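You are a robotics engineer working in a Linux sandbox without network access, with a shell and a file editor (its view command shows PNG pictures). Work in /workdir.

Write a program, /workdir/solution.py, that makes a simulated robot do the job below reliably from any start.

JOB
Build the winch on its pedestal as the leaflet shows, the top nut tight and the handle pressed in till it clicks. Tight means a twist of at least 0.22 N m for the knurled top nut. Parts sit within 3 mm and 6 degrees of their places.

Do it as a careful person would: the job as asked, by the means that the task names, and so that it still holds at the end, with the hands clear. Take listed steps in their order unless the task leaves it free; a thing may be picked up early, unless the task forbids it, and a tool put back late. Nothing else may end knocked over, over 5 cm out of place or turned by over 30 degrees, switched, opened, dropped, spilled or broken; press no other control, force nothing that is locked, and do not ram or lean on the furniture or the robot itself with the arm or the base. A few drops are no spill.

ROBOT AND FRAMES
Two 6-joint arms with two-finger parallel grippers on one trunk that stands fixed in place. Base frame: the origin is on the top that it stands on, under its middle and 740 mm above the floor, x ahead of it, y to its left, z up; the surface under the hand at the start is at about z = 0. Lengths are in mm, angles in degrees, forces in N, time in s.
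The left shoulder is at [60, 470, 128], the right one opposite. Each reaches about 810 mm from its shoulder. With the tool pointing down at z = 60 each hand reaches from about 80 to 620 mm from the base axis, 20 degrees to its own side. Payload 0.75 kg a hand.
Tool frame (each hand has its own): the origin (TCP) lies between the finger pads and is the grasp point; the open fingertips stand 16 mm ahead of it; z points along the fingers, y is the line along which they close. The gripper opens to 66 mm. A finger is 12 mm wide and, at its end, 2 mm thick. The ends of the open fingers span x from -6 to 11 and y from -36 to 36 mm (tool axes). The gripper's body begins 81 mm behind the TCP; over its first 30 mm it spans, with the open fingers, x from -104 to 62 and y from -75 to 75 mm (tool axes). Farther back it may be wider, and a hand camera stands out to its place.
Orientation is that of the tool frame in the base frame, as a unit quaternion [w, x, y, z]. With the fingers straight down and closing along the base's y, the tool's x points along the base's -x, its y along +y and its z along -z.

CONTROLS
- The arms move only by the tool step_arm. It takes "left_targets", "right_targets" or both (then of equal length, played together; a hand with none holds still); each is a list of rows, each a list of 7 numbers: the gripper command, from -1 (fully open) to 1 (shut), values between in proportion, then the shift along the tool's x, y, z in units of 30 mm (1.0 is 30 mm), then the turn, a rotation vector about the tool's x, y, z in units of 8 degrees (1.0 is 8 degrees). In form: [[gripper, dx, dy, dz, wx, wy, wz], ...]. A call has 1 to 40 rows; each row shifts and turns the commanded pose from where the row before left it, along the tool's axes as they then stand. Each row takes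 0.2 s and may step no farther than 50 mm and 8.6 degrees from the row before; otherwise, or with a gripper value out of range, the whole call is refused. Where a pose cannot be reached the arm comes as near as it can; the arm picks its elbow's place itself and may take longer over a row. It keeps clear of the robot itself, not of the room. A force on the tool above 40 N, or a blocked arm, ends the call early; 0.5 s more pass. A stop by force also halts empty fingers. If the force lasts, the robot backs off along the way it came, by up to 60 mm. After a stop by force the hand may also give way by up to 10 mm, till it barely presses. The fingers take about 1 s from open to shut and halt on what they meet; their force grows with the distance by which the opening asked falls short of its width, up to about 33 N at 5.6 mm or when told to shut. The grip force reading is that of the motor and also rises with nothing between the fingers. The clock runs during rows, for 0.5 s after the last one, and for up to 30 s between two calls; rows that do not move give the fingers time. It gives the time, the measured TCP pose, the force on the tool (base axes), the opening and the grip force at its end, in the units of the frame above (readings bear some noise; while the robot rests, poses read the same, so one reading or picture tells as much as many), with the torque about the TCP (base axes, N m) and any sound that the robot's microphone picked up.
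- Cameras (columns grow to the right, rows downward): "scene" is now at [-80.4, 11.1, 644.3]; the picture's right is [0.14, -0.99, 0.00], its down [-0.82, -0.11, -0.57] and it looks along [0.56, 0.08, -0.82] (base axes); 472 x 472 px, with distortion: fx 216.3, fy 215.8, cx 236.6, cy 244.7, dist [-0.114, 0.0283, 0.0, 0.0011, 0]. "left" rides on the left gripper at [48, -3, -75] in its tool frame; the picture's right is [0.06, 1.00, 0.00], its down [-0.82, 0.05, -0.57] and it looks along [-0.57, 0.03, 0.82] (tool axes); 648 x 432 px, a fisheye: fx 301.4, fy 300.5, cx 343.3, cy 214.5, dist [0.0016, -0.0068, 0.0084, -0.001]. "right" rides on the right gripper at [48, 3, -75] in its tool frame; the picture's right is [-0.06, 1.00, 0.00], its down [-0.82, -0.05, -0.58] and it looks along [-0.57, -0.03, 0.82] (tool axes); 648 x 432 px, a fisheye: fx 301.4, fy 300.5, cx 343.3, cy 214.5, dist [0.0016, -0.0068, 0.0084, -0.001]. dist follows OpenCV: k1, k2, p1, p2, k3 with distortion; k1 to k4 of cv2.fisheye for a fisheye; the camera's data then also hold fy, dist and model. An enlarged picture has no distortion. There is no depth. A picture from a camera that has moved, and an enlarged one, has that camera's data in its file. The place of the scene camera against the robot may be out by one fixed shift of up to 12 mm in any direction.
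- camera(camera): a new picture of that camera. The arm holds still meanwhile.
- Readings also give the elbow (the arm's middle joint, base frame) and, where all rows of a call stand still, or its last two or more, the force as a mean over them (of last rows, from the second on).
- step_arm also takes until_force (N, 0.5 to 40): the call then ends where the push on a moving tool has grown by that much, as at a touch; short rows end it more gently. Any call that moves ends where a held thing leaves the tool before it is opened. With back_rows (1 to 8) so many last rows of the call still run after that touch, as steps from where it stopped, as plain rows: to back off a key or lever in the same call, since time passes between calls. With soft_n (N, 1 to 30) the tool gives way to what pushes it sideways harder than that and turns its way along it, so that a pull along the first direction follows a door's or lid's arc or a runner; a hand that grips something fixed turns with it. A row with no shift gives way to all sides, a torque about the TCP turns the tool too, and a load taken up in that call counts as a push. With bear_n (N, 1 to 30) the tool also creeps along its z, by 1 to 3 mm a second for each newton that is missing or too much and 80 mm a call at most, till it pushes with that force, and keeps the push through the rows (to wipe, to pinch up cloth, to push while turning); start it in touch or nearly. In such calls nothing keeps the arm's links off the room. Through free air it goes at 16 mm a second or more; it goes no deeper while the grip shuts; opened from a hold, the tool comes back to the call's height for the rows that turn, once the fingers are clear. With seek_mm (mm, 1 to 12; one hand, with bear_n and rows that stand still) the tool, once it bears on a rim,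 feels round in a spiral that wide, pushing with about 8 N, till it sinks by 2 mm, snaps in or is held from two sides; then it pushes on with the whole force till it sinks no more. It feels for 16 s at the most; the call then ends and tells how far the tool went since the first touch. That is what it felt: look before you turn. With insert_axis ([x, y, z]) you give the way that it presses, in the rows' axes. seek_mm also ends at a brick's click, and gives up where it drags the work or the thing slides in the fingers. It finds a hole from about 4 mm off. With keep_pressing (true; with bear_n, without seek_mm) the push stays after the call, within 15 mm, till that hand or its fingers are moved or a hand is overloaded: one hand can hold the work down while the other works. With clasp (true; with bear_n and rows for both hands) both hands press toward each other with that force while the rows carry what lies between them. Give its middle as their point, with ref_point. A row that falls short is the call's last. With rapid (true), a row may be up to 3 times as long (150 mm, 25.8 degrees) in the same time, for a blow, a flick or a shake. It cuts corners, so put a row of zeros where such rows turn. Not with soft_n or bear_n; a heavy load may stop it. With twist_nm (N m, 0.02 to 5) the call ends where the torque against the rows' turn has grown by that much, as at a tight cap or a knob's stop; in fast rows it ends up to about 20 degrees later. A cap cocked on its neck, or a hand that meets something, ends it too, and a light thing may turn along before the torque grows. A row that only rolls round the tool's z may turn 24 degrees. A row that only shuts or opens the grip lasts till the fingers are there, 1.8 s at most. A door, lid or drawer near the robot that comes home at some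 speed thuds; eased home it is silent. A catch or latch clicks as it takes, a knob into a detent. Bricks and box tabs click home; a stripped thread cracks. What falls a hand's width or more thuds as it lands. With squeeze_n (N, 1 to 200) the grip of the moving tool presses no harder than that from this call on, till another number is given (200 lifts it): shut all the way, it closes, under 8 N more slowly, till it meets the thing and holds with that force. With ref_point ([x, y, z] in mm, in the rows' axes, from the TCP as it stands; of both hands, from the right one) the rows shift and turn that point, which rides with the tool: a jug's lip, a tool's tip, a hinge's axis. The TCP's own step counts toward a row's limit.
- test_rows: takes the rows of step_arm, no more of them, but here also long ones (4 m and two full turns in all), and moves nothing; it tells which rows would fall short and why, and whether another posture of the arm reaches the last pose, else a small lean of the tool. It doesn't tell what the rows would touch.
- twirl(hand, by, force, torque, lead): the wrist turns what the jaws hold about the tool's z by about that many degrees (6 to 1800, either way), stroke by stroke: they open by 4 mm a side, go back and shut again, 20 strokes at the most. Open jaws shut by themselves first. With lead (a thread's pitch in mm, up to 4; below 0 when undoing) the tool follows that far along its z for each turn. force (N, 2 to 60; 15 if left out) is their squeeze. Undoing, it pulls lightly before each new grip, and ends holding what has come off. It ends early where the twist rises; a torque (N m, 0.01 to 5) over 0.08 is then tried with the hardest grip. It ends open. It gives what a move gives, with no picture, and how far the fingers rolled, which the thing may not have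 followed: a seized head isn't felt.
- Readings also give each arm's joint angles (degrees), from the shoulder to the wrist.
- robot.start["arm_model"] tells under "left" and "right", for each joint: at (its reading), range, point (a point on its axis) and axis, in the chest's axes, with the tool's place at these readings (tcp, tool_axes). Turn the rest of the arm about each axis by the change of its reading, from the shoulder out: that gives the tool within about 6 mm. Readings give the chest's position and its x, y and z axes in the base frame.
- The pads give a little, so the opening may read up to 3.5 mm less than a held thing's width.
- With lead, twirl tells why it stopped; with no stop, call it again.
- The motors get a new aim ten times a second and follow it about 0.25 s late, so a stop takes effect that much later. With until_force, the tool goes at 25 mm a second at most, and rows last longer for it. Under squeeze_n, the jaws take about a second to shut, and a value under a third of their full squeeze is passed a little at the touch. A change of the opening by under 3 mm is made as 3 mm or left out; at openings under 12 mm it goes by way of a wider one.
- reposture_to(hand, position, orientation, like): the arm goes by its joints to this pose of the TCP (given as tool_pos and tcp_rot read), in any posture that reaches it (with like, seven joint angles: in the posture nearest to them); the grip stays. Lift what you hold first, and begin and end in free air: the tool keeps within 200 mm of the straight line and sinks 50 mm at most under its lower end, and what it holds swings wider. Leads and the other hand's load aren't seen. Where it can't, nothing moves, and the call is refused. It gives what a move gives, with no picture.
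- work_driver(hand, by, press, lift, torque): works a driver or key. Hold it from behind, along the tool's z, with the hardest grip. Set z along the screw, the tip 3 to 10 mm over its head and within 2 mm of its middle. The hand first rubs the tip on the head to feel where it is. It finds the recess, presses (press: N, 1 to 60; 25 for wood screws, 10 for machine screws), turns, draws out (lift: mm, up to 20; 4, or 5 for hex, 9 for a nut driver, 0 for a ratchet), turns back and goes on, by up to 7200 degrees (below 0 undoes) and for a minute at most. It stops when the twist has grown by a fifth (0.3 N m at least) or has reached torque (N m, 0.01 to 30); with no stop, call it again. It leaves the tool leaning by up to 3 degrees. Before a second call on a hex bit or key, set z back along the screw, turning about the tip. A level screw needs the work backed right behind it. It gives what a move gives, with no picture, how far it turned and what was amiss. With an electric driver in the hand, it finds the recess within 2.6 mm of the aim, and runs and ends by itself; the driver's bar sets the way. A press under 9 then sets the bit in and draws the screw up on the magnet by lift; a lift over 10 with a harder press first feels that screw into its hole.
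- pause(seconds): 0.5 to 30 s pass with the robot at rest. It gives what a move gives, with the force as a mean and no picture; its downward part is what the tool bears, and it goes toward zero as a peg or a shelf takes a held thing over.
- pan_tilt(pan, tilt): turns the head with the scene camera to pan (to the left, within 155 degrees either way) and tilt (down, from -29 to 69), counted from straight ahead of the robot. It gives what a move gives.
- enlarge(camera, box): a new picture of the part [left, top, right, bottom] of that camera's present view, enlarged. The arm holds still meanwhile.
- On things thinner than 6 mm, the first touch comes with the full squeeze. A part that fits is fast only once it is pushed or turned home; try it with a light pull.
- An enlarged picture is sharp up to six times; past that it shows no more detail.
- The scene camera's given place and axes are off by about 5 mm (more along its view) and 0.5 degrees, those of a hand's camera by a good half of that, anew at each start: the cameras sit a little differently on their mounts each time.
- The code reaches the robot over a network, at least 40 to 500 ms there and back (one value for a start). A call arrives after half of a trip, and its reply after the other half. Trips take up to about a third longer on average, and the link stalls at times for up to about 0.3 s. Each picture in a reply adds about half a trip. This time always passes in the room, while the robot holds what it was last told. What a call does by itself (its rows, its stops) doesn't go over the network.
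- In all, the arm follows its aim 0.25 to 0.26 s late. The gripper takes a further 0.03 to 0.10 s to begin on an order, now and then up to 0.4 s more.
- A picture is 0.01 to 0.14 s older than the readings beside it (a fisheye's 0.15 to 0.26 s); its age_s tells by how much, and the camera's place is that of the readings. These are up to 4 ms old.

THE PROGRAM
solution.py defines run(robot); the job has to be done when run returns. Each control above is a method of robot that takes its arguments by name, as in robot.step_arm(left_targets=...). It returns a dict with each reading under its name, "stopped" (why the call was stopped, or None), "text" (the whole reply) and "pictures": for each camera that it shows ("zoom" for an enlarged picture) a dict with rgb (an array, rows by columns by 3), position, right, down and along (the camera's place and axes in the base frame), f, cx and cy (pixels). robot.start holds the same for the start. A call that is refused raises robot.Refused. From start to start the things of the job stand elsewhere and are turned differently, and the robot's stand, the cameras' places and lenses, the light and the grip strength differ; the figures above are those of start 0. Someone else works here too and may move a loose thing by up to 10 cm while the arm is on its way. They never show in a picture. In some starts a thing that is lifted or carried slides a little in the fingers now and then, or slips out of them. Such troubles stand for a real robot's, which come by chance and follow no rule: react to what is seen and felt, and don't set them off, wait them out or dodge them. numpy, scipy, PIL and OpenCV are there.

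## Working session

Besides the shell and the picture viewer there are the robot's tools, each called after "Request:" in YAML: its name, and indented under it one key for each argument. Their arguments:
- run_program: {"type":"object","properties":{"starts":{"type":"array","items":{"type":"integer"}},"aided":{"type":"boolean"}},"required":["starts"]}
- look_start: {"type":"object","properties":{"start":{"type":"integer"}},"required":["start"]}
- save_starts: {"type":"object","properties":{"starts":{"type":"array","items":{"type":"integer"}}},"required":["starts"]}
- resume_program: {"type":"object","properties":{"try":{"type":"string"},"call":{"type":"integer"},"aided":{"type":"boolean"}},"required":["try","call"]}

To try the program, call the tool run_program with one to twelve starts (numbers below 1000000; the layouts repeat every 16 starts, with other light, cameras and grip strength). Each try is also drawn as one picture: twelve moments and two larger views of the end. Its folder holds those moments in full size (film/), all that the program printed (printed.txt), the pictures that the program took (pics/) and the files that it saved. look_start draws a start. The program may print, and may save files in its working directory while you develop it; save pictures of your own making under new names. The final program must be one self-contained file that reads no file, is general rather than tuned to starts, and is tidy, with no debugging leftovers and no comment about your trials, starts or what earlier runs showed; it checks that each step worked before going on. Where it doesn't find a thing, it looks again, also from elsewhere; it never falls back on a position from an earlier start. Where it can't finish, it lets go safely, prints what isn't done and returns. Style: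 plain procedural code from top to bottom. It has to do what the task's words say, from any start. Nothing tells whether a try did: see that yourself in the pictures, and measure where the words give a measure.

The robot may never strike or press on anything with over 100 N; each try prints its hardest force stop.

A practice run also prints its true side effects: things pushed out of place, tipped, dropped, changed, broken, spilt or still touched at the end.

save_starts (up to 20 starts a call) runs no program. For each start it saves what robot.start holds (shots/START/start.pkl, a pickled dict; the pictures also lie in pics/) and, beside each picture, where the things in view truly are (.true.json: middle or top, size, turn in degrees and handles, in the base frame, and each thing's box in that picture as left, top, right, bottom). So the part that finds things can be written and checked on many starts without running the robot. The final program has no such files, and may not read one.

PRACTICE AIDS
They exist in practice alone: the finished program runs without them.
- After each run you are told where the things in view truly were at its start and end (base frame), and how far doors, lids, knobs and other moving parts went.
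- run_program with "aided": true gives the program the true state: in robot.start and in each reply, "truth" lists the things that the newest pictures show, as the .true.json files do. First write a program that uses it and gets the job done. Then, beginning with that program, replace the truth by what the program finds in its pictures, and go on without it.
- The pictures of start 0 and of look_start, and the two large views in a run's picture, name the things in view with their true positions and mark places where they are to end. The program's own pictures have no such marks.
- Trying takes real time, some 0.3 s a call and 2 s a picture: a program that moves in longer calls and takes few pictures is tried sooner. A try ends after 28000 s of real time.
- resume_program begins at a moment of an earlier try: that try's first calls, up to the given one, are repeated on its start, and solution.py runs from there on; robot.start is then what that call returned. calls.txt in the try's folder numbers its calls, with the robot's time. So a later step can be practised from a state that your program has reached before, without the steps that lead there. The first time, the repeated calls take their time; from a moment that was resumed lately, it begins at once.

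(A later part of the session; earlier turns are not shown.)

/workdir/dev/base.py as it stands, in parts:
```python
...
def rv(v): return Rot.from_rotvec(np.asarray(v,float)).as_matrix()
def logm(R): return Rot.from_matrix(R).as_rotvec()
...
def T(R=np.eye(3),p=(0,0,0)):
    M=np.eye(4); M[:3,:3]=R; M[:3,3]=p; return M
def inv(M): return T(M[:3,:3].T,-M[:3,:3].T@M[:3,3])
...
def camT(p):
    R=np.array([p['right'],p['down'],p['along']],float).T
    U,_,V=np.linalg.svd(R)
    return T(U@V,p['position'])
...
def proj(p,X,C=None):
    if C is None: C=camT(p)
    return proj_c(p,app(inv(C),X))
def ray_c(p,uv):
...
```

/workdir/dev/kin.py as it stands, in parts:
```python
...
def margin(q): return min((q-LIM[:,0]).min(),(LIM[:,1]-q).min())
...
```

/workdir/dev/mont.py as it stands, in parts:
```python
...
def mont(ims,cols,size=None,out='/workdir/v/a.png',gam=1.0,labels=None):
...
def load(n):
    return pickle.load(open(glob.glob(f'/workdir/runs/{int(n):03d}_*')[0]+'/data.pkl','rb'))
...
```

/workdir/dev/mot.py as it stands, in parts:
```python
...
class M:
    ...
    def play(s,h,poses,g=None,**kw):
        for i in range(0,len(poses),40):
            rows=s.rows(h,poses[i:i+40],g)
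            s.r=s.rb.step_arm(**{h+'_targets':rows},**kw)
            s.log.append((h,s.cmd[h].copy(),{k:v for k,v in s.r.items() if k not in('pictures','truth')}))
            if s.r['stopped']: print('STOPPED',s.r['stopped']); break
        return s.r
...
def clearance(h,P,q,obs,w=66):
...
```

View /workdir/v/a.png

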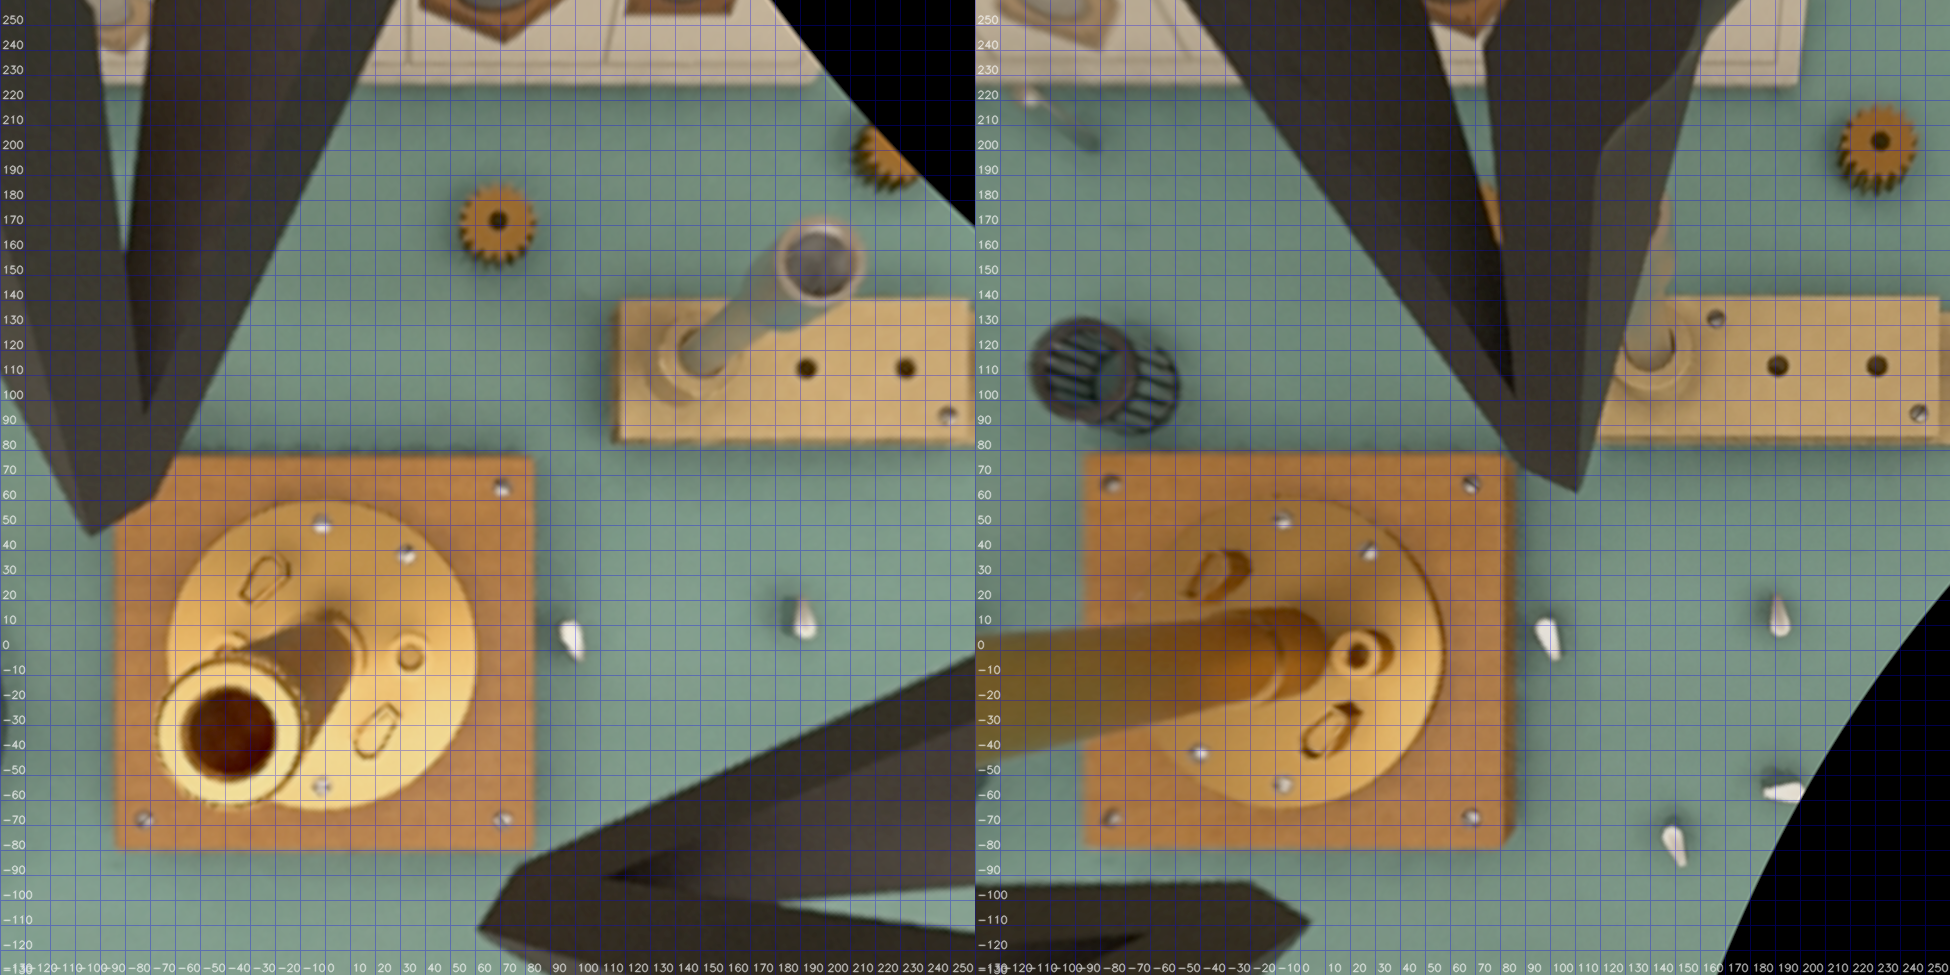

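```bash
cd /workdir/dev; cat > trk.py <<'EOF'
from mot import *
from mont import *
def feat(p,s=1.0):
    k=('F',s)
    if k not in p:
        im=np.sqrt(cv2.GaussianBlur(p['rgb'].astype(np.float32),(0,0),s)+4)
        L=im.mean(2); l=np.log(im)
        p[k]=np.dstack([np.log(L),1.5*(l[...,0]-l[...,1]),1.0*(l[...,1]-l[...,2])])
    return p[k]
def circle(r,z,c=(0,0),n=48,a0=0,a1=360):
    a=np.radians(a0+(a1-a0)*(np.arange(n)+.5)/n)
    return np.c_[c[0]+r*np.cos(a),c[1]+r*np.sin(a),np.full(n,z),-np.sin(a),np.cos(a),np.zeros(n)]
def seg(a,b,n=10):
    a,b=np.array(a,float),np.array(b,float); k=(np.arange(n)[:,None]+.5)/n
    return np.c_[a+k*(b-a),np.tile((b-a)/np.linalg.norm(b-a),(n,1))]
def poly(V,z,n=4):
    return np.vstack([seg([*V[i],z],[*V[(i+1)%len(V)],z],n) for i in range(len(V))])
def flank(r,z0,z1,eye,c=(0,0),n=12):
    d=np.array(eye[:2])-c; D=np.linalg.norm(d); a=np.arctan2(d[1],d[0]); b=np.arccos(min(r/D,1))
    return np.vstack([seg([c[0]+r*np.cos(a+s*b),c[1]+r*np.sin(a+s*b),z0],[c[0]+r*np.cos(a+s*b),c[1]+r*np.sin(a+s*b),z1],n) for s in(-1,1)])
def behind(X,eye,r,z0,z1,c=(0,0)):
    """ray from X to eye passes through the upright cylinder"""
    d=eye-X; o=X[:,:2]-c; a=(d[:,:2]**2).sum(1)+1e-9; b=(o*d[:,:2]).sum(1); q=b*b-a*((o**2).sum(1)-r*r)
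    s=np.sqrt(np.maximum(q,0)); dz=np.where(abs(d[:,2])<1e-6,1e-6,d[:,2]); ta,tb=(z0-X[:,2])/dz,(z1-X[:,2])/dz
    lo=np.maximum(np.maximum((-b-s)/a,np.minimum(ta,tb)),0); hi=np.minimum(np.minimum((-b+s)/a,np.maximum(ta,tb)),1)
    return (q>0)&(hi>lo)
def find(p,C,E,R,s=1.0,thr=0.004):
    u=proj(p,E[:,:3],C); t=proj(p,E[:,:3]+0.1*E[:,3:6],C)-u; t/=np.linalg.norm(t,axis=1,keepdims=True)+1e-12
    n=np.c_[-t[:,1],t[:,0]]; k=np.arange(-R-2,R+3)*1.0; F=feat(p,s); H,W=F.shape[:2]
    S=0
    for a in(-2,0,2):
        G=(u[:,None]+k[None,:,None]*n[:,None]+a*t[:,None]).astype(np.float32)
        S=S+cv2.remap(F,G[...,0],G[...,1],cv2.INTER_LINEAR,borderMode=cv2.BORDER_REPLICATE)/3
    g=np.linalg.norm(S[:,2:]-S[:,:-2],axis=2)/2
    pk=(g[:,1:-1]>=g[:,2:])&(g[:,1:-1]>g[:,:-2])
    sc=pk*np.sqrt(g[:,1:-1])*np.exp(-(k[2:-2]/R)**2)
    j=sc.argmax(1)+1; i=np.arange(len(u)); a,b,c=g[i,j-1],g[i,j],g[i,j+1]
    d=k[j+1]+np.clip(0.5*(a-c)/(a-2*b+c-1e-12),-.5,.5)
    ok=(sc.max(1)>0)&(b>thr)&(u.min(1)>R+3)&(u[:,0]<W-R-4)&(u[:,1]<H-R-4)
    return u+d[:,None]*n,n,ok,b
def draw(p,C,E,col=(255,0,255),im=None,z=1):
    if im is None: im=cv2.resize(p['rgb'],None,fx=z,fy=z,interpolation=cv2.INTER_CUBIC)
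    for u in proj(p,E[:,:3],C):
        if np.abs(u).max()<5000: cv2.circle(im,(int(((u[0]+.5)*z-.5)*16),int(((u[1]+.5)*z-.5)*16)),14,col,-1,cv2.LINE_AA,4)
    return im
EOF
cat > ped2.py <<'EOF'
from trk import *
P=load(7)['pics']; C0=pickle.load(open('ped_cams.pkl','rb'))
S=1.027
Cs={}
for i in (2,5,8,11,14,17,20,23,26):
    C=C0[i].copy(); C[:3,3]=(C[:3,3]-[320,-48,0])*S; Cs[i]=C; Cs[i+1]=C@inv(camT(P[i]))@camT(P[i+1])
G=dict(ax=78,ay=83,zp=20,sx=67,sy=72,zs=20.5,rs=3.6,rf=62,zf=24,fs=52,zfs=24.5,by=35,br=9,bh=5,bh2=4.3,zb=37,zb2=36,rp=14.7,zt=183,rt=12.7,ri=10,ri2=8.5,zi=181.5,rc=18,zc=50,zk=37)
PK=np.array([(23.6,29.5),(37.4,21.4),(37.8,17.6),(35.2,14.1),(30.8,13.6),(20.4,25.8)])*1.015
for k,v in enumerate(PK): G['kx%d'%k],G['ky%d'%k]=v
def model(g,eye):
    L=[]
    L.append(poly([(g['ax'],g['ay']),(-g['ax'],g['ay']),(-g['ax'],-g['ay']),(g['ax'],-g['ay'])],g['zp'],14))
    for x in(-1,1):
        for y in(-1,1): L.append(circle(g['rs'],g['zs'],(x*g['sx'],y*g['sy']),14))
    for a in np.radians([0,-40,180,140]): L.append(circle(g['rs'],g['zfs'],(g['fs']*np.cos(a),g['fs']*np.sin(a)),14))
    L.append(circle(g['rf'],g['zf'],n=60))
    for s in(-1,1):
        L+=[circle(g['br'],g['zb'],(0,s*g['by']),20),circle(g['bh'],g['zb'],(0,s*g['by']),16),flank(g['br'],26,35,eye,(0,s*g['by']),4)]
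        L.append(poly([(s*g['kx%d'%k],s*g['ky%d'%k]) for k in range(6)],g['zk'],4))
    L+=[flank(g['rp'],85,165,eye),flank(g['rc'],28,47,eye,n=5),circle(g['rt'],g['zt'],n=30),circle(g['ri'],g['zt'],n=30),circle(g['ri2'],g['zi'],n=30)]
    return np.vstack(L),np.concatenate([[i]*len(l) for i,l in enumerate(L)])
def vis(E,lab,eye,p,C):
    v=~behind(E[:,:3],eye,14.4,20,175)&~behind(E[:,:3],eye,17.5,20,49)
    out=np.c_[E[:,4],-E[:,3]]; v&=~((lab==0)&(((eye[:2]-E[:,:2])*out).sum(1)>-10))
    if eye[2]<230: v&=E[:,2]<175
    u=np.clip(np.round(proj(p,E[:,:3],C)).astype(int),0,647)
    dark=cv2.dilate(cv2.erode((cv2.blur(p['rgb'],(5,5)).max(2)<62).astype(np.uint8),np.ones((9,9))),np.ones((21,21)))
    return v&((dark[u[:,1],u[:,0]]==0)|(E[:,2]>175))
fixed=('sx','sy','zs')
names=[k for k in G if k not in fixed]; ids=list(Cs)
for it,R in enumerate((10,8,6,5,4,3,3,3)):
    ob=[]
    for i in ids:
        eye=Cs[i][:3,3]; E,lab=model(G,eye); u,n,ok,b=find(P[i],Cs[i],E,R); ok&=vis(E,lab,eye,P[i],Cs[i]); ob.append((u,n,ok))
    def unpack(x):
        g=dict(G); g.update({k:G[k]+(v if it>0 else 0) for k,v in zip(names,x)})
        return g,[Cs[i]@T(rv(y[:3]/200),y[3:]) for i,y in zip(ids,x[len(names):].reshape(-1,6))]
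    def r1(g,j,C):
        u,n,ok=ob[j]; E,_=model(g,Cs[ids[j]][:3,3]); return ((proj(P[ids[j]],E[ok,:3],C)-u[ok])*n[ok]).sum(1)
    N=len(names); x=np.zeros(N+6*len(ids)); g,C=unpack(x); r0=[r1(g,j,C[j]) for j in range(len(ids))]; o=np.cumsum([0]+[len(r) for r in r0]); r=np.concatenate(r0)
    J=np.zeros((len(r),len(x)))
    for k in range(len(x)):
        y=x.copy(); y[k]=.01; g,C=unpack(y)
        for j in (range(len(ids)) if k<N else [(k-N)//6]): J[o[j]:o[j+1],k]=(r1(g,j,C[j])-r0[j])/.01
    for _ in range(15):
        e=r+J@x; w=1/(1+(e/(R/5))**2); x=-np.linalg.solve(J.T@(J*w[:,None])+.05*np.eye(len(x)),J.T@(w*r))
    G,C=unpack(x); Cs=dict(zip(ids,C)); print(R,np.median(abs(e)))
print({k:round(float(v),2) for k,v in G.items()})
pickle.dump((G,Cs),open('ped2.pkl','wb'))
ims=[]
for i in (3,6,12,15,24,26):
    eye=Cs[i][:3,3]; E,lab=model(G,eye); ims.append(draw(P[i],Cs[i],E[vis(E,lab,eye,P[i],Cs[i])]))
mont(ims,3,gam=.8)
EOF
time python3 ped2.py
```

```text
10 1.082061851215221
8 0.641796611359218
6 0.5776180418212784
5 0.5526743536592382
4 0.5057109506872361
3 0.4606002093612154
3 0.4499688192300075
3 0.45049067109039986
{'ax': 79.61, 'ay': 84.71, 'zp': 19.2, 'sx': 67.0, 'sy': 72.0, 'zs': 20.5, 'rs': 3.44, 'rf': 61.93, 'zf': 24.48, 'fs': 52.09, 'zfs': 25.02, 'by': 34.95, 'br': 8.99, 'bh': 5.14, 'bh2': 4.3, 'zb': 37.6, 'zb2': 36.0, 'rp': 15.06, 'zt': 183.08, 'rt': 13.73, 'ri': 9.65, 'ri2': 8.39, 'zi': 181.48, 'rc': 17.86, 'zc': 50.0, 'zk': 36.6, 'kx0': 23.83, 'ky0': 30.27, 'kx1': 37.49, 'ky1': 22.8, 'kx2': 38.74, 'ky2': 17.9, 'kx3': 35.57, 'ky3': 13.85, 'kx4': 30.71, 'ky4': 13.55, 'kx5': 20.95, 'ky5': 26.87}
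real	0m10.101s
user	0m10.989s
sys	0m0.334s
```

View /workdir/v/a.png

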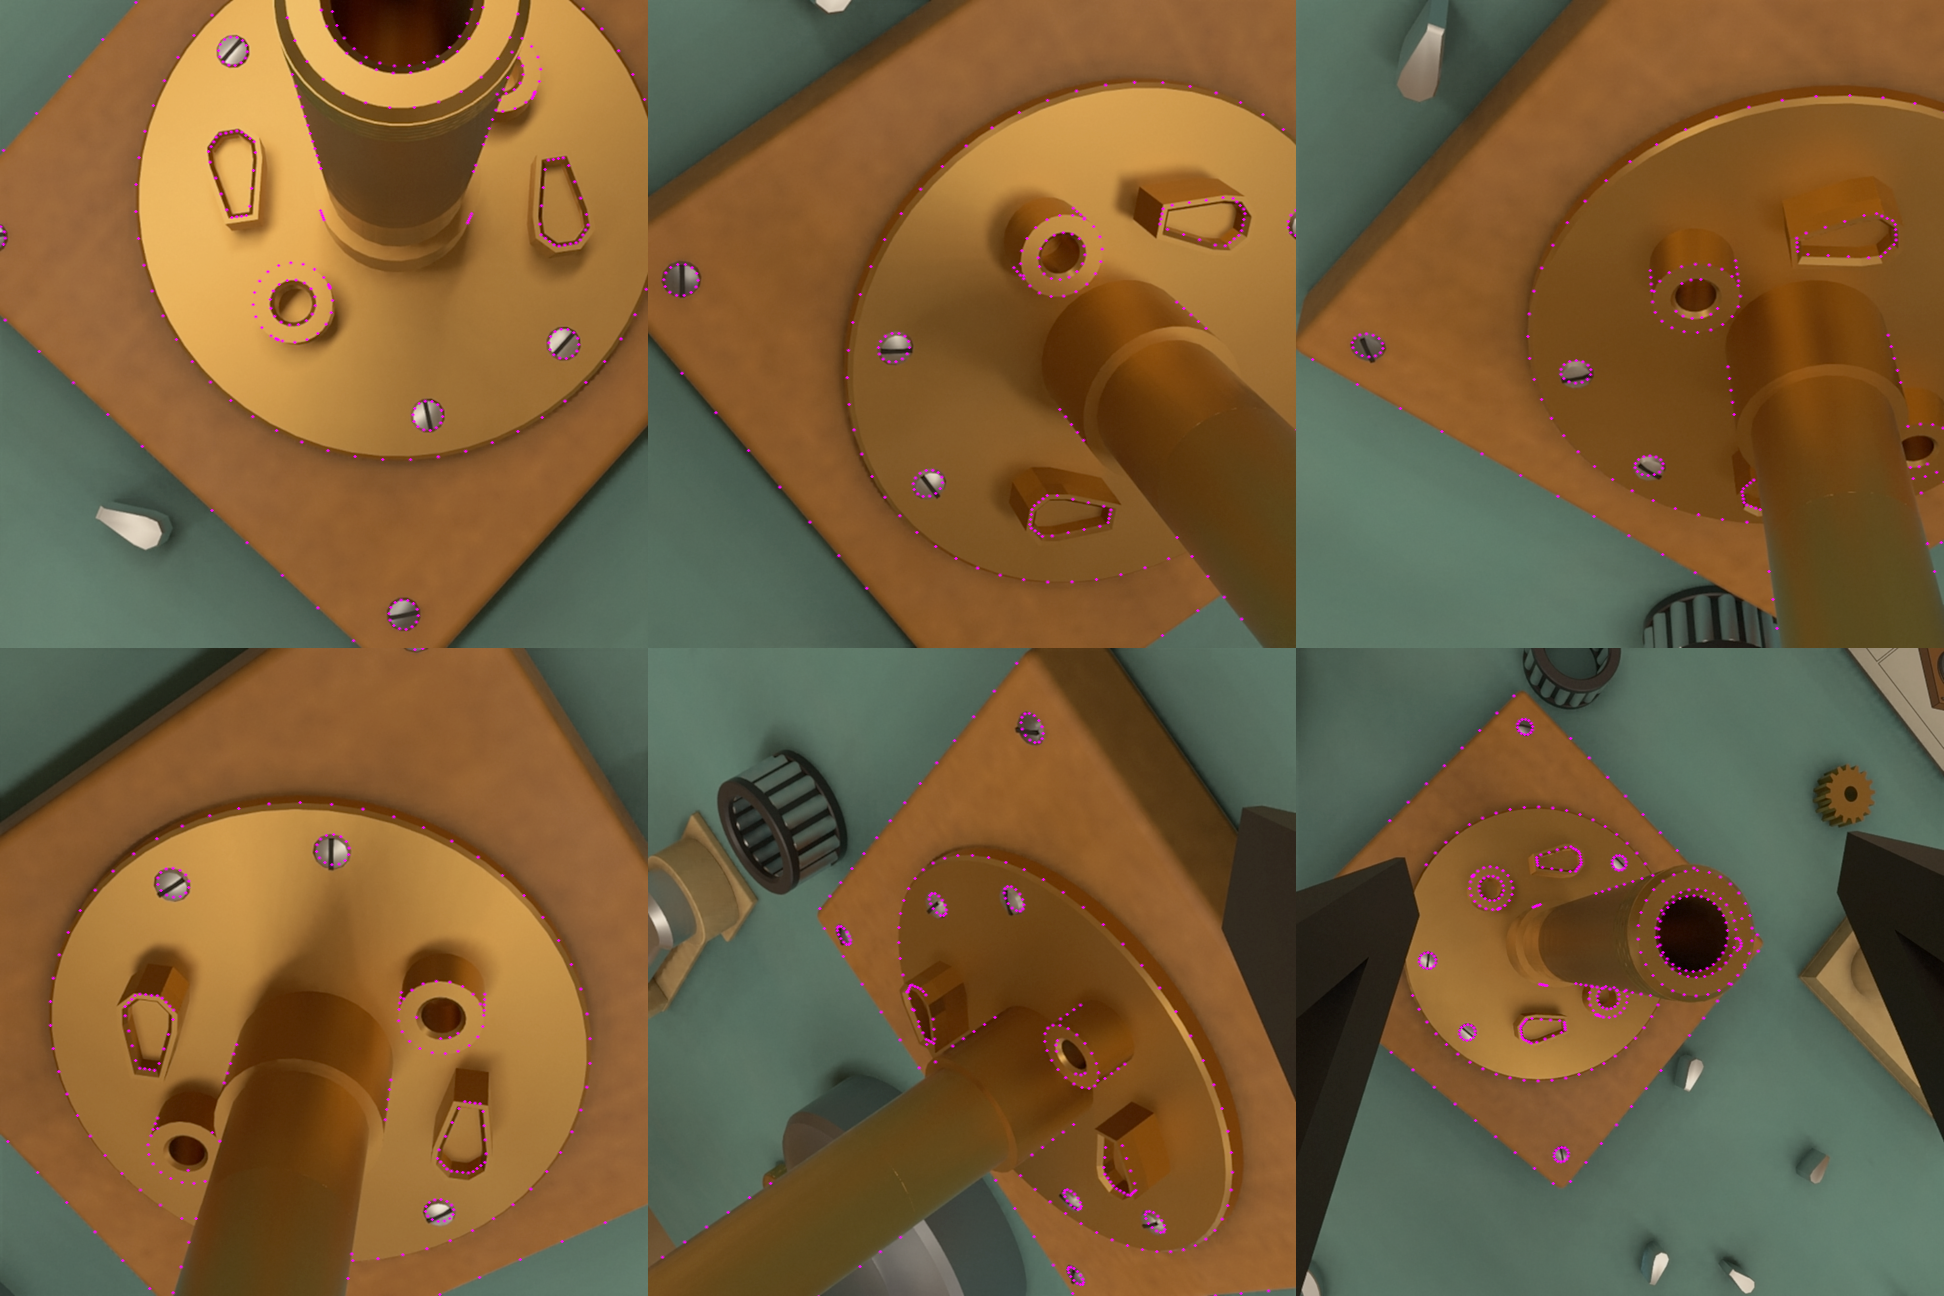

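```bash
cd /workdir/dev; cat >> trk.py <<'EOF'

POCK=np.array([(23.83,30.27),(37.49,22.8),(38.74,17.9),(35.57,13.85),(30.71,13.55),(20.95,26.87)])
def ped_edges(eye):
    L=[]
    c=[(79.6,84.6),(-79.6,84.6),(-79.6,-84.6),(79.6,-84.6)]
    for i in range(4):
        a,b=np.array(c[i]),np.array(c[(i+1)%4]); mid=(a+b)/2
        if (eye[:2]-mid)@mid<0: L.append(seg([*a,19.2],[*b,19.2],20))
    for x in(-67,67):
        for y in(-72,72): L.append(circle(3.45,20.5,(x,y),14))
    for a in np.radians([0,-40,180,140]): L.append(circle(3.45,25,(52*np.cos(a),52*np.sin(a)),14))
    L.append(circle(61.9,24.4,n=50))
    for s in(-1,1): L+=[circle(9,37.6,(0,s*35),14),circle(5.14,37.6,(0,s*35),12)]
    L+=[flank(15,85,165,eye,n=14),flank(18,28,47,eye,n=3)]
    if eye[2]>215: L+=[circle(13.73,183.1,n=20),circle(9.65,183.1,n=20),circle(8.39,181.5,n=20)]
    E=np.vstack(L)
    return E[~behind(E[:,:3],eye,14.4,20,175)&~behind(E[:,:3],eye,17.5,20,49)]
def darkmask(p):
    if 'dark' not in p:
        im=cv2.blur(p['rgb'],(5,5)).astype(np.int16); k=9 if 'model' not in p else 5
        m=((im.max(2)<75)&(im.max(2)-im.min(2)<22)).astype(np.uint8)
        p['dark']=cv2.dilate(cv2.erode(m,np.ones((k,k))),np.ones((2*k+3,2*k+3)))
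    return p['dark']
def unhidden(p,C,E):
    d=darkmask(p); u=np.round(proj(p,E[:,:3],C)).astype(int)
    return d[np.clip(u[:,1],0,d.shape[0]-1),np.clip(u[:,0],0,d.shape[1]-1)]==0
def coarse(p,C,E,R,rolls=(-5,-2.5,0,2.5,5)):
    F=feat(p,1.5); gx=cv2.Sobel(F,-1,1,0)/8; gy=cv2.Sobel(F,-1,0,1)/8; maps=[]
    for a in np.arange(8)*np.pi/8:
        g=np.linalg.norm(gx*np.cos(a)+gy*np.sin(a),axis=2); g=g/(g+.02); maps.append(np.pad((g-cv2.GaussianBlur(g,(0,0),6))*(darkmask(p)==0),2*R))
    best=None; ctr=E[:,:3].mean(0); ax=(ctr-C[:3,3])/np.linalg.norm(ctr-C[:3,3])
    for ro in rolls:
        C2=T(rv(ax*np.radians(ro))@C[:3,:3],C[:3,3])
        u=proj(p,E[:,:3],C2); t=proj(p,E[:,:3]+.1*E[:,3:6],C2)-u; o=np.round(np.arctan2(t[:,0],-t[:,1])/np.pi*8).astype(int)%8
        S=np.zeros((2*R+1,2*R+1),np.float32)
        for (x,y),k in zip(np.round(u).astype(int),o):
            if -R<=x<F.shape[1]+R-1 and -R<=y<F.shape[0]+R-1: S+=maps[k][y+R:y+3*R+1,x+R:x+3*R+1]
        j=np.unravel_index(S.argmax(),S.shape)
        if best is None or S[j]>best[0]: best=(S[j],C2,np.array([j[1]-R,j[0]-R]))
    s,C2,d=best; u=proj(p,ctr,C2); a,b=ray_c(p,u+d),ray_c(p,u); w=np.cross(a,b)
    return C2@T(rv(w/(np.linalg.norm(w)+1e-12)*np.arcsin(np.linalg.norm(w)))),s/len(E)
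def track(p,C,edges,Rs=(8,5,3,3),sp=15,sr=3):
    C0=C.copy(); W0=np.diag([1/np.radians(sr)**2]*3+[1/sp**2]*3)
    for R in Rs:
        E=edges(C[:3,3]); u,n,ok,b=find(p,C,E,R); ok&=unhidden(p,C,E); E,u,n=E[ok],u[ok],n[ok]
        f=lambda x:((proj(p,E[:,:3],T(rv(x[:3])@C[:3,:3],C[:3,3]+x[3:]))-u)*n).sum(1)
        r=f(np.zeros(6)); J=np.array([(f(d)-r)/d.max() for d in np.diag([1e-4]*3+[.02]*3)]).T
        x=np.zeros(6); x0=np.r_[logm(C[:3,:3]@C0[:3,:3].T),C[:3,3]-C0[:3,3]]
        for s in np.linspace(R/2,R/5,8):
            e=r+J@x; w=1/(1+(e/s)**2)**2; H=J.T@(J*w[:,None])+W0; x=-np.linalg.solve(H,J.T@(w*r)+W0@x0)
        C=T(rv(x[:3])@C[:3,:3],C[:3,3]+x[3:])
    return C,dict(n=len(r),inl=float((abs(e)<1).mean()) if len(r) else 0,med=float(np.median(abs(e))) if len(r) else 9,cov=np.linalg.inv(H))
def jpath(h,qa,qb,step=45,ang=8):
    F=[fk(h,qa+(qb-qa)*k) for k in np.linspace(0,1,13)]
    n=max(max(np.linalg.norm(a[:3,3]-b[:3,3])/step,np.degrees(np.linalg.norm(logm(a[:3,:3].T@b[:3,:3])))/ang) for a,b in zip(F,F[1:]))*12
    n=max(1,int(np.ceil(n*1.02)))
    return [qa+(qb-qa)*k/n for k in range(1,n+1)]
EOF
cd ..; cat > solution.py <<'EOF'
import sys; sys.path.insert(0,'/workdir/dev')
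from trk import *
def run(robot):
    m=M(robot); rng=np.random.default_rng(1)
    tr={t['name']:t for t in robot.start['truth']}
    ped=np.round((np.array(tr['drum washer']['centre'])+[-115,304,0]-[330,0,0])/50)*50+[330,0,0]; ped[2]=0; print(ped)
    obs=[(ped[0],ped[1],20,190),(0,0,2000,120)]+[(ped[0]+335,ped[1]+y,90,270) for y in range(-200,220,50)]+[(-60,0,70,700)]
    out=[]
    def shot(h,tag):
        p=m.pic(h); C=T(p=-ped)@camT(p)
        C1,s=coarse(p,C,ped_edges(C[:3,3]),45); C1,i1=track(p,C1,ped_edges,(6,4,3))
        E=ped_edges(C1[:3,3]); U=proj(p,E[:,:3],C1); lo=np.clip(U.min(0)-8,0,[640,424]); hi=np.clip(U.max(0)+8,20,[647,431])
        z=m.pic(h,[*lo,*hi]); C2,i2=track(z,C1@inv(camT(p))@camT(z),ped_edges,(10,6,4,3,3))
        out.append(dict(h=h,tag=tag,r=p['r'],cmd=m.cmd[h].copy(),Cr=camT(z),C=T(p=ped)@C2,C1=T(p=ped)@C1,i1=i1,i2=i2,s=s))
        print(h,tag,round(s,2),i2['n'],round(i2['inl'],2),np.degrees(logm(C2[:3,:3]@camT(z)[:3,:3].T)),C2[:3,3]+ped-camT(z)[:3,3])
        m.pics=[]
    for h,o in (('left','right'),('right','left')):
        m.jgo(o,T(DOWN,[250,-SG[o]*520,300])); m.jgo(h,T(DOWN,[280,-SG[h]*250,330]))
        q=ik(h,m.cmd[h])[0]; k=0
        while k<45:
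            X=rng.uniform([50,-400,160],[600,400,380])
            if X[1]*SG[h]>200: continue
            P=T(ori(rng.uniform(-180,180),rng.uniform(-45,45))@Rx(rng.normal()*8),X)
            s=ik(h,P)
            if not s or margin(s[0])<5 or s[0][4]<20: continue
            c=app(inv(P@XC[h]),ped+[0,0,50]); d=np.linalg.norm(c)
            if d>450 or c[2]<0 or abs(np.degrees(np.arctan2(c[0],c[2])))>15 or abs(np.degrees(np.arctan2(c[1],c[2])))>25: continue
            Q=jpath(h,q,s[0])
            if np.abs(q-s[0]).max()>200 or min(clearance(h,fk(h,x),x,obs) for x in Q)<25: continue
            q=s[0]; m.play(h,[fk(h,x) for x in Q]+[P]*4); shot(h,'a'); k+=1
            if k%9==0:
                for sg in (1,-1):
                    for Q in (jpath(h,q,q+sg*np.array([2,1.5,-2,4,4,4])),jpath(h,q+sg*np.array([2,1.5,-2,4,4,4]),q)):
                        m.play(h,[fk(h,x) for x in Q]+[fk(h,Q[-1])]*4)
                    shot(h,'rep%d'%sg)
        m.go(h,T(m.cmd[h][:3,:3],m.cmd[h][:3,3]+[0,0,30]))
    pickle.dump(dict(out=out,log=m.log,ped=ped),open('data.pkl','wb'))
EOF
```

```text
(no output)
```

Request:
run_program:
  starts: [2,0,7]
  aided: true

```text
start 2: the program ran to its end; ended at 592 s after 356 calls; force stops 0; side effects: none; picture: runs/008_start2/film.png
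truly, at the start (base frame, mm): gear pin middle [319.0, -367.0, 15.0], turned 167.0 degrees; gear middle [540.0, -288.0, 6.0], turned -173.0 degrees; gear pin middle [545.0, 47.0, 15.0], turned -89.0 degrees; gear middle [507.0, -121.0, 6.0], turned -17.0 degrees; pawl middle [272.0, -248.0, 7.0], turned 91.0 degrees; pawl middle [344.0, -246.0, 7.0], turned 6.0 degrees; pawl middle [334.0, -152.0, 7.0], turned -161.0 degrees; pawl middle [250.0, -204.0, 7.0], turned -159.0 degrees; drum washer middle [445.0, -354.0, 15.0], turned -90.0 degrees; roller cage middle [441.0, 31.0, 12.0], turned -104.0 degrees; roller cage middle [139.0, -280.0, 12.0], turned -128.0 degrees; spacer middle [267.0, -442.0, 5.0], turned -159.0 degrees; drum middle [299.0, 147.0, 50.0], turned 152.0 degrees; deep jaw middle [610.0, 273.0, 17.0], turned 4.0 degrees; stripper ring middle [88.0, 103.0, 5.0], turned 174.0 degrees; flat jaw middle [146.0, 311.0, 8.0], turned 63.0 degrees
truly, at the end (base frame, mm): gear pin middle [319.0, -367.0, 15.0], turned 167.0 degrees; gear middle [540.0, -288.0, 6.0], turned -173.0 degrees; gear pin middle [545.0, 47.0, 15.0], turned -89.0 degrees; gear middle [507.0, -121.0, 6.0], turned -17.0 degrees; pawl middle [272.0, -248.0, 7.0], turned 91.0 degrees; pawl middle [344.0, -246.0, 7.0], turned 6.0 degrees; pawl middle [334.0, -152.0, 7.0], turned -161.0 degrees; pawl middle [250.0, -204.0, 7.0], turned -159.0 degrees; drum washer middle [445.0, -354.0, 15.0], turned -90.0 degrees; roller cage middle [441.0, 31.0, 12.0], turned -104.0 degrees; roller cage middle [139.0, -280.0, 12.0], turned -128.0 degrees; spacer middle [267.0, -442.0, 5.0], turned -159.0 degrees; drum middle [299.0, 147.0, 50.0], turned 152.0 degrees; deep jaw middle [610.0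, 273.0, 17.0], turned 4.0 degrees; stripper ring middle [88.0, 103.0, 5.0], turned 174.0 degrees; flat jaw middle [146.0, 311.0, 8.0], turned 63.0 degrees
right a 0.18 267 0.85 [-0.31  1.08 -3.14] [-0.03 -2.14  0.13]
right a 0.19 287 0.94 [ 0.16  1.72 -3.2 ] [ 0.06 -3.65  2.51]
right a 0.19 248 0.74 [ 1.33  1.31 -3.23] [ 3.6  -2.38 -1.53]
right a 0.21 304 0.74 [ 0.46  1.97 -3.47] [ 1.3  -2.45  2.5 ]
right a 0.23 305 0.8 [-0.71  1.73 -2.86] [ 2.14 -3.52  4.85]
right rep1 0.22 308 0.81 [-0.34  0.89 -2.86] [-2.15 -5.28 -1.37]
right rep-1 0.22 307 0.81 [-0.36  0.9  -2.88] [-2.22 -4.61 -1.32]
right a 0.23 259 0.69 [ 0.65 -0.16 -3.  ] [ 1.71 -1.91 -0.69]
right a 0.22 283 0.78 [ 1.2   0.74 -3.51] [ 0.27 -2.78 -0.82]
right a 0.21 278 0.88 [ 0.    1.63 -3.02] [-0.91 -1.65  0.39]
right a 0.21 279 0.82 [-0.53  1.91 -2.34] [ 0.37 -4.85  1.95]
right a 0.18 283 0.73 [ 1.41  2.04 -3.63] [-0.96 -0.37  0.74]
right a 0.17 246 0.86 [ 1.27  0.4  -2.96] [-0.1  -5.68 -1.23]
right a 0.18 303 0.73 [ 1.73  1.69 -3.39] [-0.21  0.06  1.92]
right a 0.23 305 0.89 [ 1.18  2.61 -3.41] [ 1.04 -3.75  1.92]
right a 0.21 309 0.72 [ 1.73  3.   -3.37] [-0.43 -0.3   0.91]
right rep1 0.21 305 0.71 [ 1.72  2.91 -3.47] [-1.2   0.19  0.73]
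right rep-1 0.21 309 0.71 [ 1.74  3.04 -3.4 ] [-0.04 -0.59  0.97]
right a 0.23 292 0.83 [ 2.05  2.83 -2.48] [-0.99 -5.68  1.14]
right a 0.21 300 0.74 [ 1.49  2.81 -3.35] [ 1.07 -3.44  0.49]
right a 0.2 261 0.62 [ 1.5   2.29 -3.55] [-1.57 -1.52 -3.01]
right a 0.21 270 0.75 [ 0.58  1.62 -3.73] [ 0.2  -1.43  1.45]
right a 0.19 274 0.91 [ 0.85  1.69 -3.58] [-0.06 -2.95  1.67]
right a 0.24 361 0.89 [ 0.85  1.94 -2.9 ] [-0.14 -4.77  2.57]
right a 0.2 294 0.73 [ 2.22  2.61 -3.19] [-0.79  1.16  2.03]
right a 0.26 319 0.81 [ 2.25  2.59 -2.52] [ 1.3  -4.07 -0.99]
right a 0.17 298 0.7 [ 0.85  1.65 -3.64] [-0.77  1.84  1.64]
right rep1 0.16 300 0.72 [ 0.9   1.65 -3.55] [-0.42  1.41  1.49]
right rep-1 0.16 305 0.71 [ 0.84  1.7  -3.58] [-0.38  1.55  2.46]
right a 0.2 289 0.78 [-0.9   1.61 -2.79] [ 2.5  -2.76  4.09]
right a 0.22 291 0.9 [-0.62  1.25 -2.9 ] [-1.61 -3.89  1.09]
right a 0.23 279 0.82 [-0.12  3.35 -2.38] [ 1.75 -2.08  2.74]
right a 0.23 285 0.78 [ 2.1   1.89 -3.15] [ 0.24 -5.44 -2.67]
right a 0.19 270 0.81 [ 1.87  2.28 -3.84] [ 1.1  -3.35  0.07]
right a 0.19 266 0.77 [ 0.77  2.43 -2.83] [ 0.66 -6.02  2.07]
right a 0.22 296 0.66 [ 0.89  0.78 -2.87] [ 3.6  -1.5   1.82]
right a 0.21 247 0.79 [ 1.47  1.68 -3.42] [ 0.71 -4.28  0.58]
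right a 0.2 197 0.75 [ 2.1   1.34 -2.98] [ 0.54 -2.73 -1.97]
right rep1 0.2 206 0.76 [ 2.14  1.36 -2.98] [ 0.75 -2.75 -1.67]
right rep-1 0.18 190 0.74 [ 2.11  1.34 -2.96] [ 0.58 -2.35 -2.2 ]

start 0: the program ran to its end; ended at 504 s after 356 calls; force stops 0; side effects: none; picture: runs/008_start0/film.png
truly, at the start (base frame, mm): gear pin middle [648.0, -153.0, 15.0], turned 21.0 degrees; gear middle [524.0, 147.0, 6.0], turned 44.0 degrees; gear pin middle [369.0, -113.0, 15.0], turned 104.0 degrees; gear middle [314.0, -210.0, 6.0], turned 86.0 degrees; pawl middle [565.0, -144.0, 7.0], turned -152.0 degrees; pawl middle [433.0, -264.0, 7.0], turned 112.0 degrees; pawl middle [327.0, -155.0, 7.0], turned 128.0 degrees; pawl middle [283.0, -126.0, 7.0], turned -9.0 degrees; drum washer middle [495.0, -204.0, 15.0], turned -90.0 degrees; roller cage middle [386.0, -222.0, 12.0], turned -104.0 degrees; roller cage middle [632.0, -267.0, 12.0], turned -73.0 degrees; spacer middle [305.0, -289.0, 5.0], turned -46.0 degrees; drum middle [402.0, 284.0, 50.0], turned -89.0 degrees; deep jaw middle [340.0, 459.0, 17.0], turned 14.0 degrees; stripper ring middle [502.0, 48.0, 5.0], turned -38.0 degrees; flat jaw middle [272.0, 290.0, 8.0], turned 169.0 degrees
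truly, at the end (base frame, mm): gear pin middle [648.0, -153.0, 15.0], turned 21.0 degrees; gear middle [524.0, 147.0, 6.0], turned 44.0 degrees; gear pin middle [369.0, -113.0, 15.0], turned 104.0 degrees; gear middle [314.0, -210.0, 6.0], turned 86.0 degrees; pawl middle [565.0, -144.0, 7.0], turned -152.0 degrees; pawl middle [433.0, -264.0, 7.0], turned 112.0 degrees; pawl middle [327.0, -155.0, 7.0], turned 128.0 degrees; pawl middle [283.0, -126.0, 7.0], turned -9.0 degrees; drum washer middle [495.0, -204.0, 15.0], turned -90.0 degrees; roller cage middle [386.0, -222.0, 12.0], turned -104.0 degrees; roller cage middle [632.0, -267.0, 12.0], turned -73.0 degrees; spacer middle [305.0, -289.0, 5.0], turned -46.0 degrees; drum middle [402.0, 284.0, 50.0], turned -89.0 degrees; deep jaw middle [340.0, 459.0, 17.0], turned 14.0 degrees; stripper ring middle [502.0, 48.0, 5.0], turned -38.0 degrees; flat jaw middle [272.0, 290.0, 8.0], turned 169.0 degrees
17 0.63 [-2.08 -5.2   3.44] [12.57  1.85 -1.84]
right a 0.11 288 0.64 [-6.42 -1.93  3.12] [-1.8  13.95  3.23]
right a 0.11 302 0.61 [-4.38 -3.98  3.08] [10.37  7.91  2.3 ]
right a 0.15 309 0.69 [-3.23 -4.25  0.22] [ 6.92  4.83 -7.46]
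right a 0.16 307 0.66 [-3.06 -4.57  2.96] [13.08  3.96 -1.23]
right rep1 0.16 314 0.62 [-3.03 -4.64  2.92] [12.65  4.49 -1.51]
right rep-1 0.15 315 0.63 [-2.97 -4.52  2.95] [13.66  3.76 -1.18]
right a 0.12 227 0.74 [-4.9  -3.16  3.78] [ 7.69  7.99 -4.74]
right a 0.12 269 0.63 [-5.39 -3.69  2.47] [-5.29 12.78 -0.45]
right a 0.15 267 0.73 [-2.9  -4.95  0.88] [ 6.06  3.78 -6.58]
right a 0.16 285 0.73 [-5.   -3.8   2.52] [ 1.74 11.39 -1.43]
right a 0.15 265 0.66 [-4.13 -3.78  0.62] [ 9.86  8.31 -2.51]
right a 0.16 291 0.52 [-5.34 -3.4   2.7 ] [ 1.58  9.86 -7.05]
right a 0.18 307 0.75 [-2.76 -4.74  0.18] [ 3.07  6.29 -6.26]
right a 0.17 220 0.7 [-4.35 -3.91  0.72] [-1.14 13.55  2.91]
right a 0.11 233 0.79 [-3.81 -4.63  2.78] [  1.75   0.52 -16.72]
right rep1 0.1 236 0.77 [-3.6  -4.77  2.8 ] [  1.18  -0.36 -18.1 ]
right rep-1 0.11 233 0.79 [-4.   -4.48  2.7 ] [  2.4    1.11 -15.74]
right a 0.11 171 0.5 [-5.4  -2.74  3.6 ] [-9.4   4.85  5.33]
right a 0.12 212 0.79 [-4.83 -3.7   2.71] [ 1.77 12.15  0.1 ]
right a 0.13 292 0.66 [-4.54 -4.39  2.56] [ 6.37  9.03 -6.96]
right a 0.09 235 0.66 [-5.6  -2.01  1.25] [-3.57 15.78  1.78]
right a 0.16 301 0.71 [-2.44 -5.32  0.74] [ 7.99  0.74 -4.2 ]
right a 0.09 264 0.64 [-5.91 -2.83  1.35] [-1.42 14.28  2.42]
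right a 0.16 302 0.73 [-4.68 -3.28  0.76] [ 2.26 11.87 -2.4 ]
right a 0.16 310 0.67 [-3.03 -4.68  1.11] [10.49  4.15 -4.11]
right a 0.15 238 0.74 [-5.05 -3.43  4.57] [-2.94 13.6  -2.  ]
right rep1 0.15 240 0.74 [-5.04 -3.34  4.71] [-2.64 13.58 -2.01]
right rep-1 0.15 236 0.72 [-5.05 -3.37  4.64] [-2.71 13.8  -1.54]
right a 0.14 277 0.68 [-4.77 -3.58  2.21] [ 4.58 11.52 -1.95]
right a 0.11 212 0.51 [-5.72 -2.35  2.86] [-10.55   7.92   0.65]
right a 0.07 117 0.4 [-1.24 -2.34  4.01] [-4.61 -1.9   2.08]
right a 0.14 260 0.67 [-4.27 -4.28  2.09] [10.59  5.74 -1.09]
right a 0.18 305 0.71 [-1.8  -5.28  2.51] [10.76  0.57 -7.61]
right a 0.18 332 0.7 [-2.32 -5.27  0.76] [ 8.24  1.1  -0.34]
right a 0.12 223 0.73 [-4.87 -3.22  3.03] [ 6.92  8.45 -4.55]
right a 0.12 272 0.71 [-4.34 -4.44  2.91] [ 8.45  5.72 -1.79]
right a 0.12 293 0.7 [-2.32 -5.57  3.43] [15.29  3.98  0.13]
right rep1 0.13 302 0.66 [-2.26 -5.64  3.34] [15.24  4.51  0.9 ]
right rep-1 0.14 299 0.67 [-2.41 -5.64  3.39] [14.92  4.33  1.22]

start 7: the program ran to its end; ended at 494 s after 356 calls; force stops 0; side effects: none; picture: runs/008_start7/film.png
truly, at the start (base frame, mm): gear pin middle [156.0, 159.0, 15.0], turned 41.0 degrees; gear middle [450.0, 99.0, 6.0], turned -2.0 degrees; gear pin middle [610.0, -106.0, 15.0], turned -145.0 degrees; gear middle [226.0, -90.0, 6.0], turned -11.0 degrees; pawl middle [225.0, 34.0, 7.0], turned 1.0 degrees; pawl middle [403.0, -213.0, 7.0], turned -146.0 degrees; pawl middle [267.0, 26.0, 7.0], turned -22.0 degrees; pawl middle [311.0, 26.0, 7.0], turned -92.0 degrees; drum washer middle [442.0, -153.0, 15.0], turned -93.0 degrees; roller cage middle [365.0, 13.0, 12.0], turned 90.0 degrees; roller cage middle [174.0, 8.0, 12.0], turned 77.0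 degrees; spacer middle [180.0, -280.0, 5.0], turned 28.0 degrees; drum middle [291.0, 387.0, 50.0], turned -74.0 degrees; deep jaw middle [616.0, 509.0, 17.0], turned -87.0 degrees; stripper ring middle [214.0, 258.0, 5.0], turned -62.0 degrees; flat jaw middle [295.0, 568.0, 8.0], turned 94.0 degrees
truly, at the end (base frame, mm): gear pin middle [156.0, 159.0, 15.0], turned 41.0 degrees; gear middle [450.0, 99.0, 6.0], turned -2.0 degrees; gear pin middle [610.0, -106.0, 15.0], turned -145.0 degrees; gear middle [226.0, -90.0, 6.0], turned -11.0 degrees; pawl middle [225.0, 34.0, 7.0], turned 1.0 degrees; pawl middle [403.0, -213.0, 7.0], turned -146.0 degrees; pawl middle [267.0, 26.0, 7.0], turned -22.0 degrees; pawl middle [311.0, 26.0, 7.0], turned -92.0 degrees; drum washer middle [442.0, -153.0, 15.0], turned -93.0 degrees; roller cage middle [365.0, 13.0, 12.0], turned 90.0 degrees; roller cage middle [174.0, 8.0, 12.0], turned 77.0 degrees; spacer middle [180.0, -280.0, 5.0], turned 28.0 degrees; drum middle [291.0, 387.0, 50.0], turned -74.0 degrees; deep jaw middle [616.0, 509.0, 17.0], turned -87.0 degrees; stripper ring middle [214.0, 258.0, 5.0], turned -62.0 degrees; flat jaw middle [295.0, 568.0, 8.0], turned 94.0 degrees
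2]
right a 0.2 294 0.63 [-0.56 -3.03  1.22] [-1.39  4.86 -4.84]
right a 0.19 300 0.75 [-0.99 -3.82  0.91] [-9.36  8.41 -0.37]
right a 0.22 314 0.8 [ 0.63 -3.18  1.66] [-7.12  3.73 -6.99]
right a 0.19 307 0.7 [ 0.18 -3.06  3.12] [-4.84  1.86  2.33]
right a 0.24 315 0.82 [-0.81 -3.44  1.36] [-3.67  4.94  1.38]
right rep1 0.25 313 0.79 [ 0.02 -3.66  1.27] [-4.84  1.43 -2.32]
right rep-1 0.25 296 0.79 [-0.84 -3.43  1.3 ] [-3.64  5.16  1.57]
right a 0.17 269 0.73 [-0.06 -2.84  1.08] [-6.13  4.3  -1.17]
right a 0.21 297 0.78 [ 0.02 -3.15  2.34] [-3.2   3.72 -0.41]
right a 0.23 249 0.77 [-1.56 -3.84  1.69] [-2.15  4.74  0.34]
right a 0.22 314 0.73 [-1.4  -3.02  2.53] [-0.39  3.2   0.71]
right a 0.19 306 0.71 [-1.93 -3.53  1.78] [-1.86  6.47  4.12]
right a 0.2 267 0.7 [-1.64 -3.4   2.1 ] [-1.72  4.97  3.24]
right a 0.22 328 0.75 [-0.1  -3.07  2.45] [-5.53  2.54  1.25]
right a 0.2 306 0.74 [ 0.06 -3.41  3.01] [-3.3   3.36  2.86]
right a 0.24 313 0.77 [-0.61 -3.18  1.27] [-4.2   5.77  2.39]
right rep1 0.23 308 0.79 [-0.6  -3.16  1.3 ] [-3.9   5.45  2.11]
right rep-1 0.24 305 0.79 [-0.64 -3.18  1.3 ] [-4.12  5.46  2.6 ]
right a 0.19 302 0.73 [-1.67 -3.41  0.84] [-1.43  5.53  1.04]
right a 0.25 309 0.77 [-0.34 -3.15  1.82] [-4.55  4.7   0.8 ]
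right a 0.18 301 0.83 [-0.68 -3.81  1.73] [-8.86  2.39 -4.36]
right a 0.21 289 0.8 [-0.43 -2.99  1.17] [-3.87  6.22  0.3 ]
right a 0.23 255 0.76 [-2.03 -3.71  2.42] [-1.31  1.27  0.2 ]
right a 0.19 256 0.83 [-1.43 -2.94  2.58] [-1.07  7.22  3.84]
right a 0.24 303 0.78 [-1.35 -3.71  1.68] [-0.84  4.15  0.98]
right a 0.21 302 0.76 [-0.48 -4.11  2.49] [-2.89  3.7   1.51]
right a 0.23 205 0.81 [-1.04 -3.61  2.02] [-1.29  4.58 -0.16]
right rep1 0.22 194 0.8 [-1.01 -3.58  2.  ] [-1.81  4.58 -0.27]
right rep-1 0.22 208 0.81 [-1.05 -3.61  2.04] [-1.33  4.71 -0.07]
right a 0.22 305 0.77 [-1.22 -2.87  1.4 ] [-3.09  6.24  1.32]
right a 0.2 279 0.73 [-0.95 -3.89  1.49] [-9.53  6.67  0.97]
right a 0.22 301 0.79 [-0.26 -3.31  1.62] [-5.41  3.71 -0.51]
right a 0.21 234 0.86 [-2.   -3.82  2.01] [-2.17  3.66  1.45]
right a 0.23 337 0.78 [ 0.15 -4.09  1.77] [-4.79  1.91 -2.94]
right a 0.22 306 0.81 [-1.05 -3.07  1.85] [-0.82  5.38  1.12]
right a 0.2 334 0.67 [ 0.97 -3.76  2.1 ] [-5.43  3.47 -9.01]
right a 0.11 178 0.8 [-2.11 -3.29  1.9 ] [-0.67  4.25  0.87]
right a 0.23 309 0.75 [-1.56 -3.31  2.45] [-0.71  5.73  3.2 ]
right rep1 0.23 309 0.75 [-1.52 -3.32  2.46] [-0.68  5.29  3.09]
right rep-1 0.22 313 0.77 [-1.61 -3.32  2.44] [-0.77  5.3   3.46]
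```

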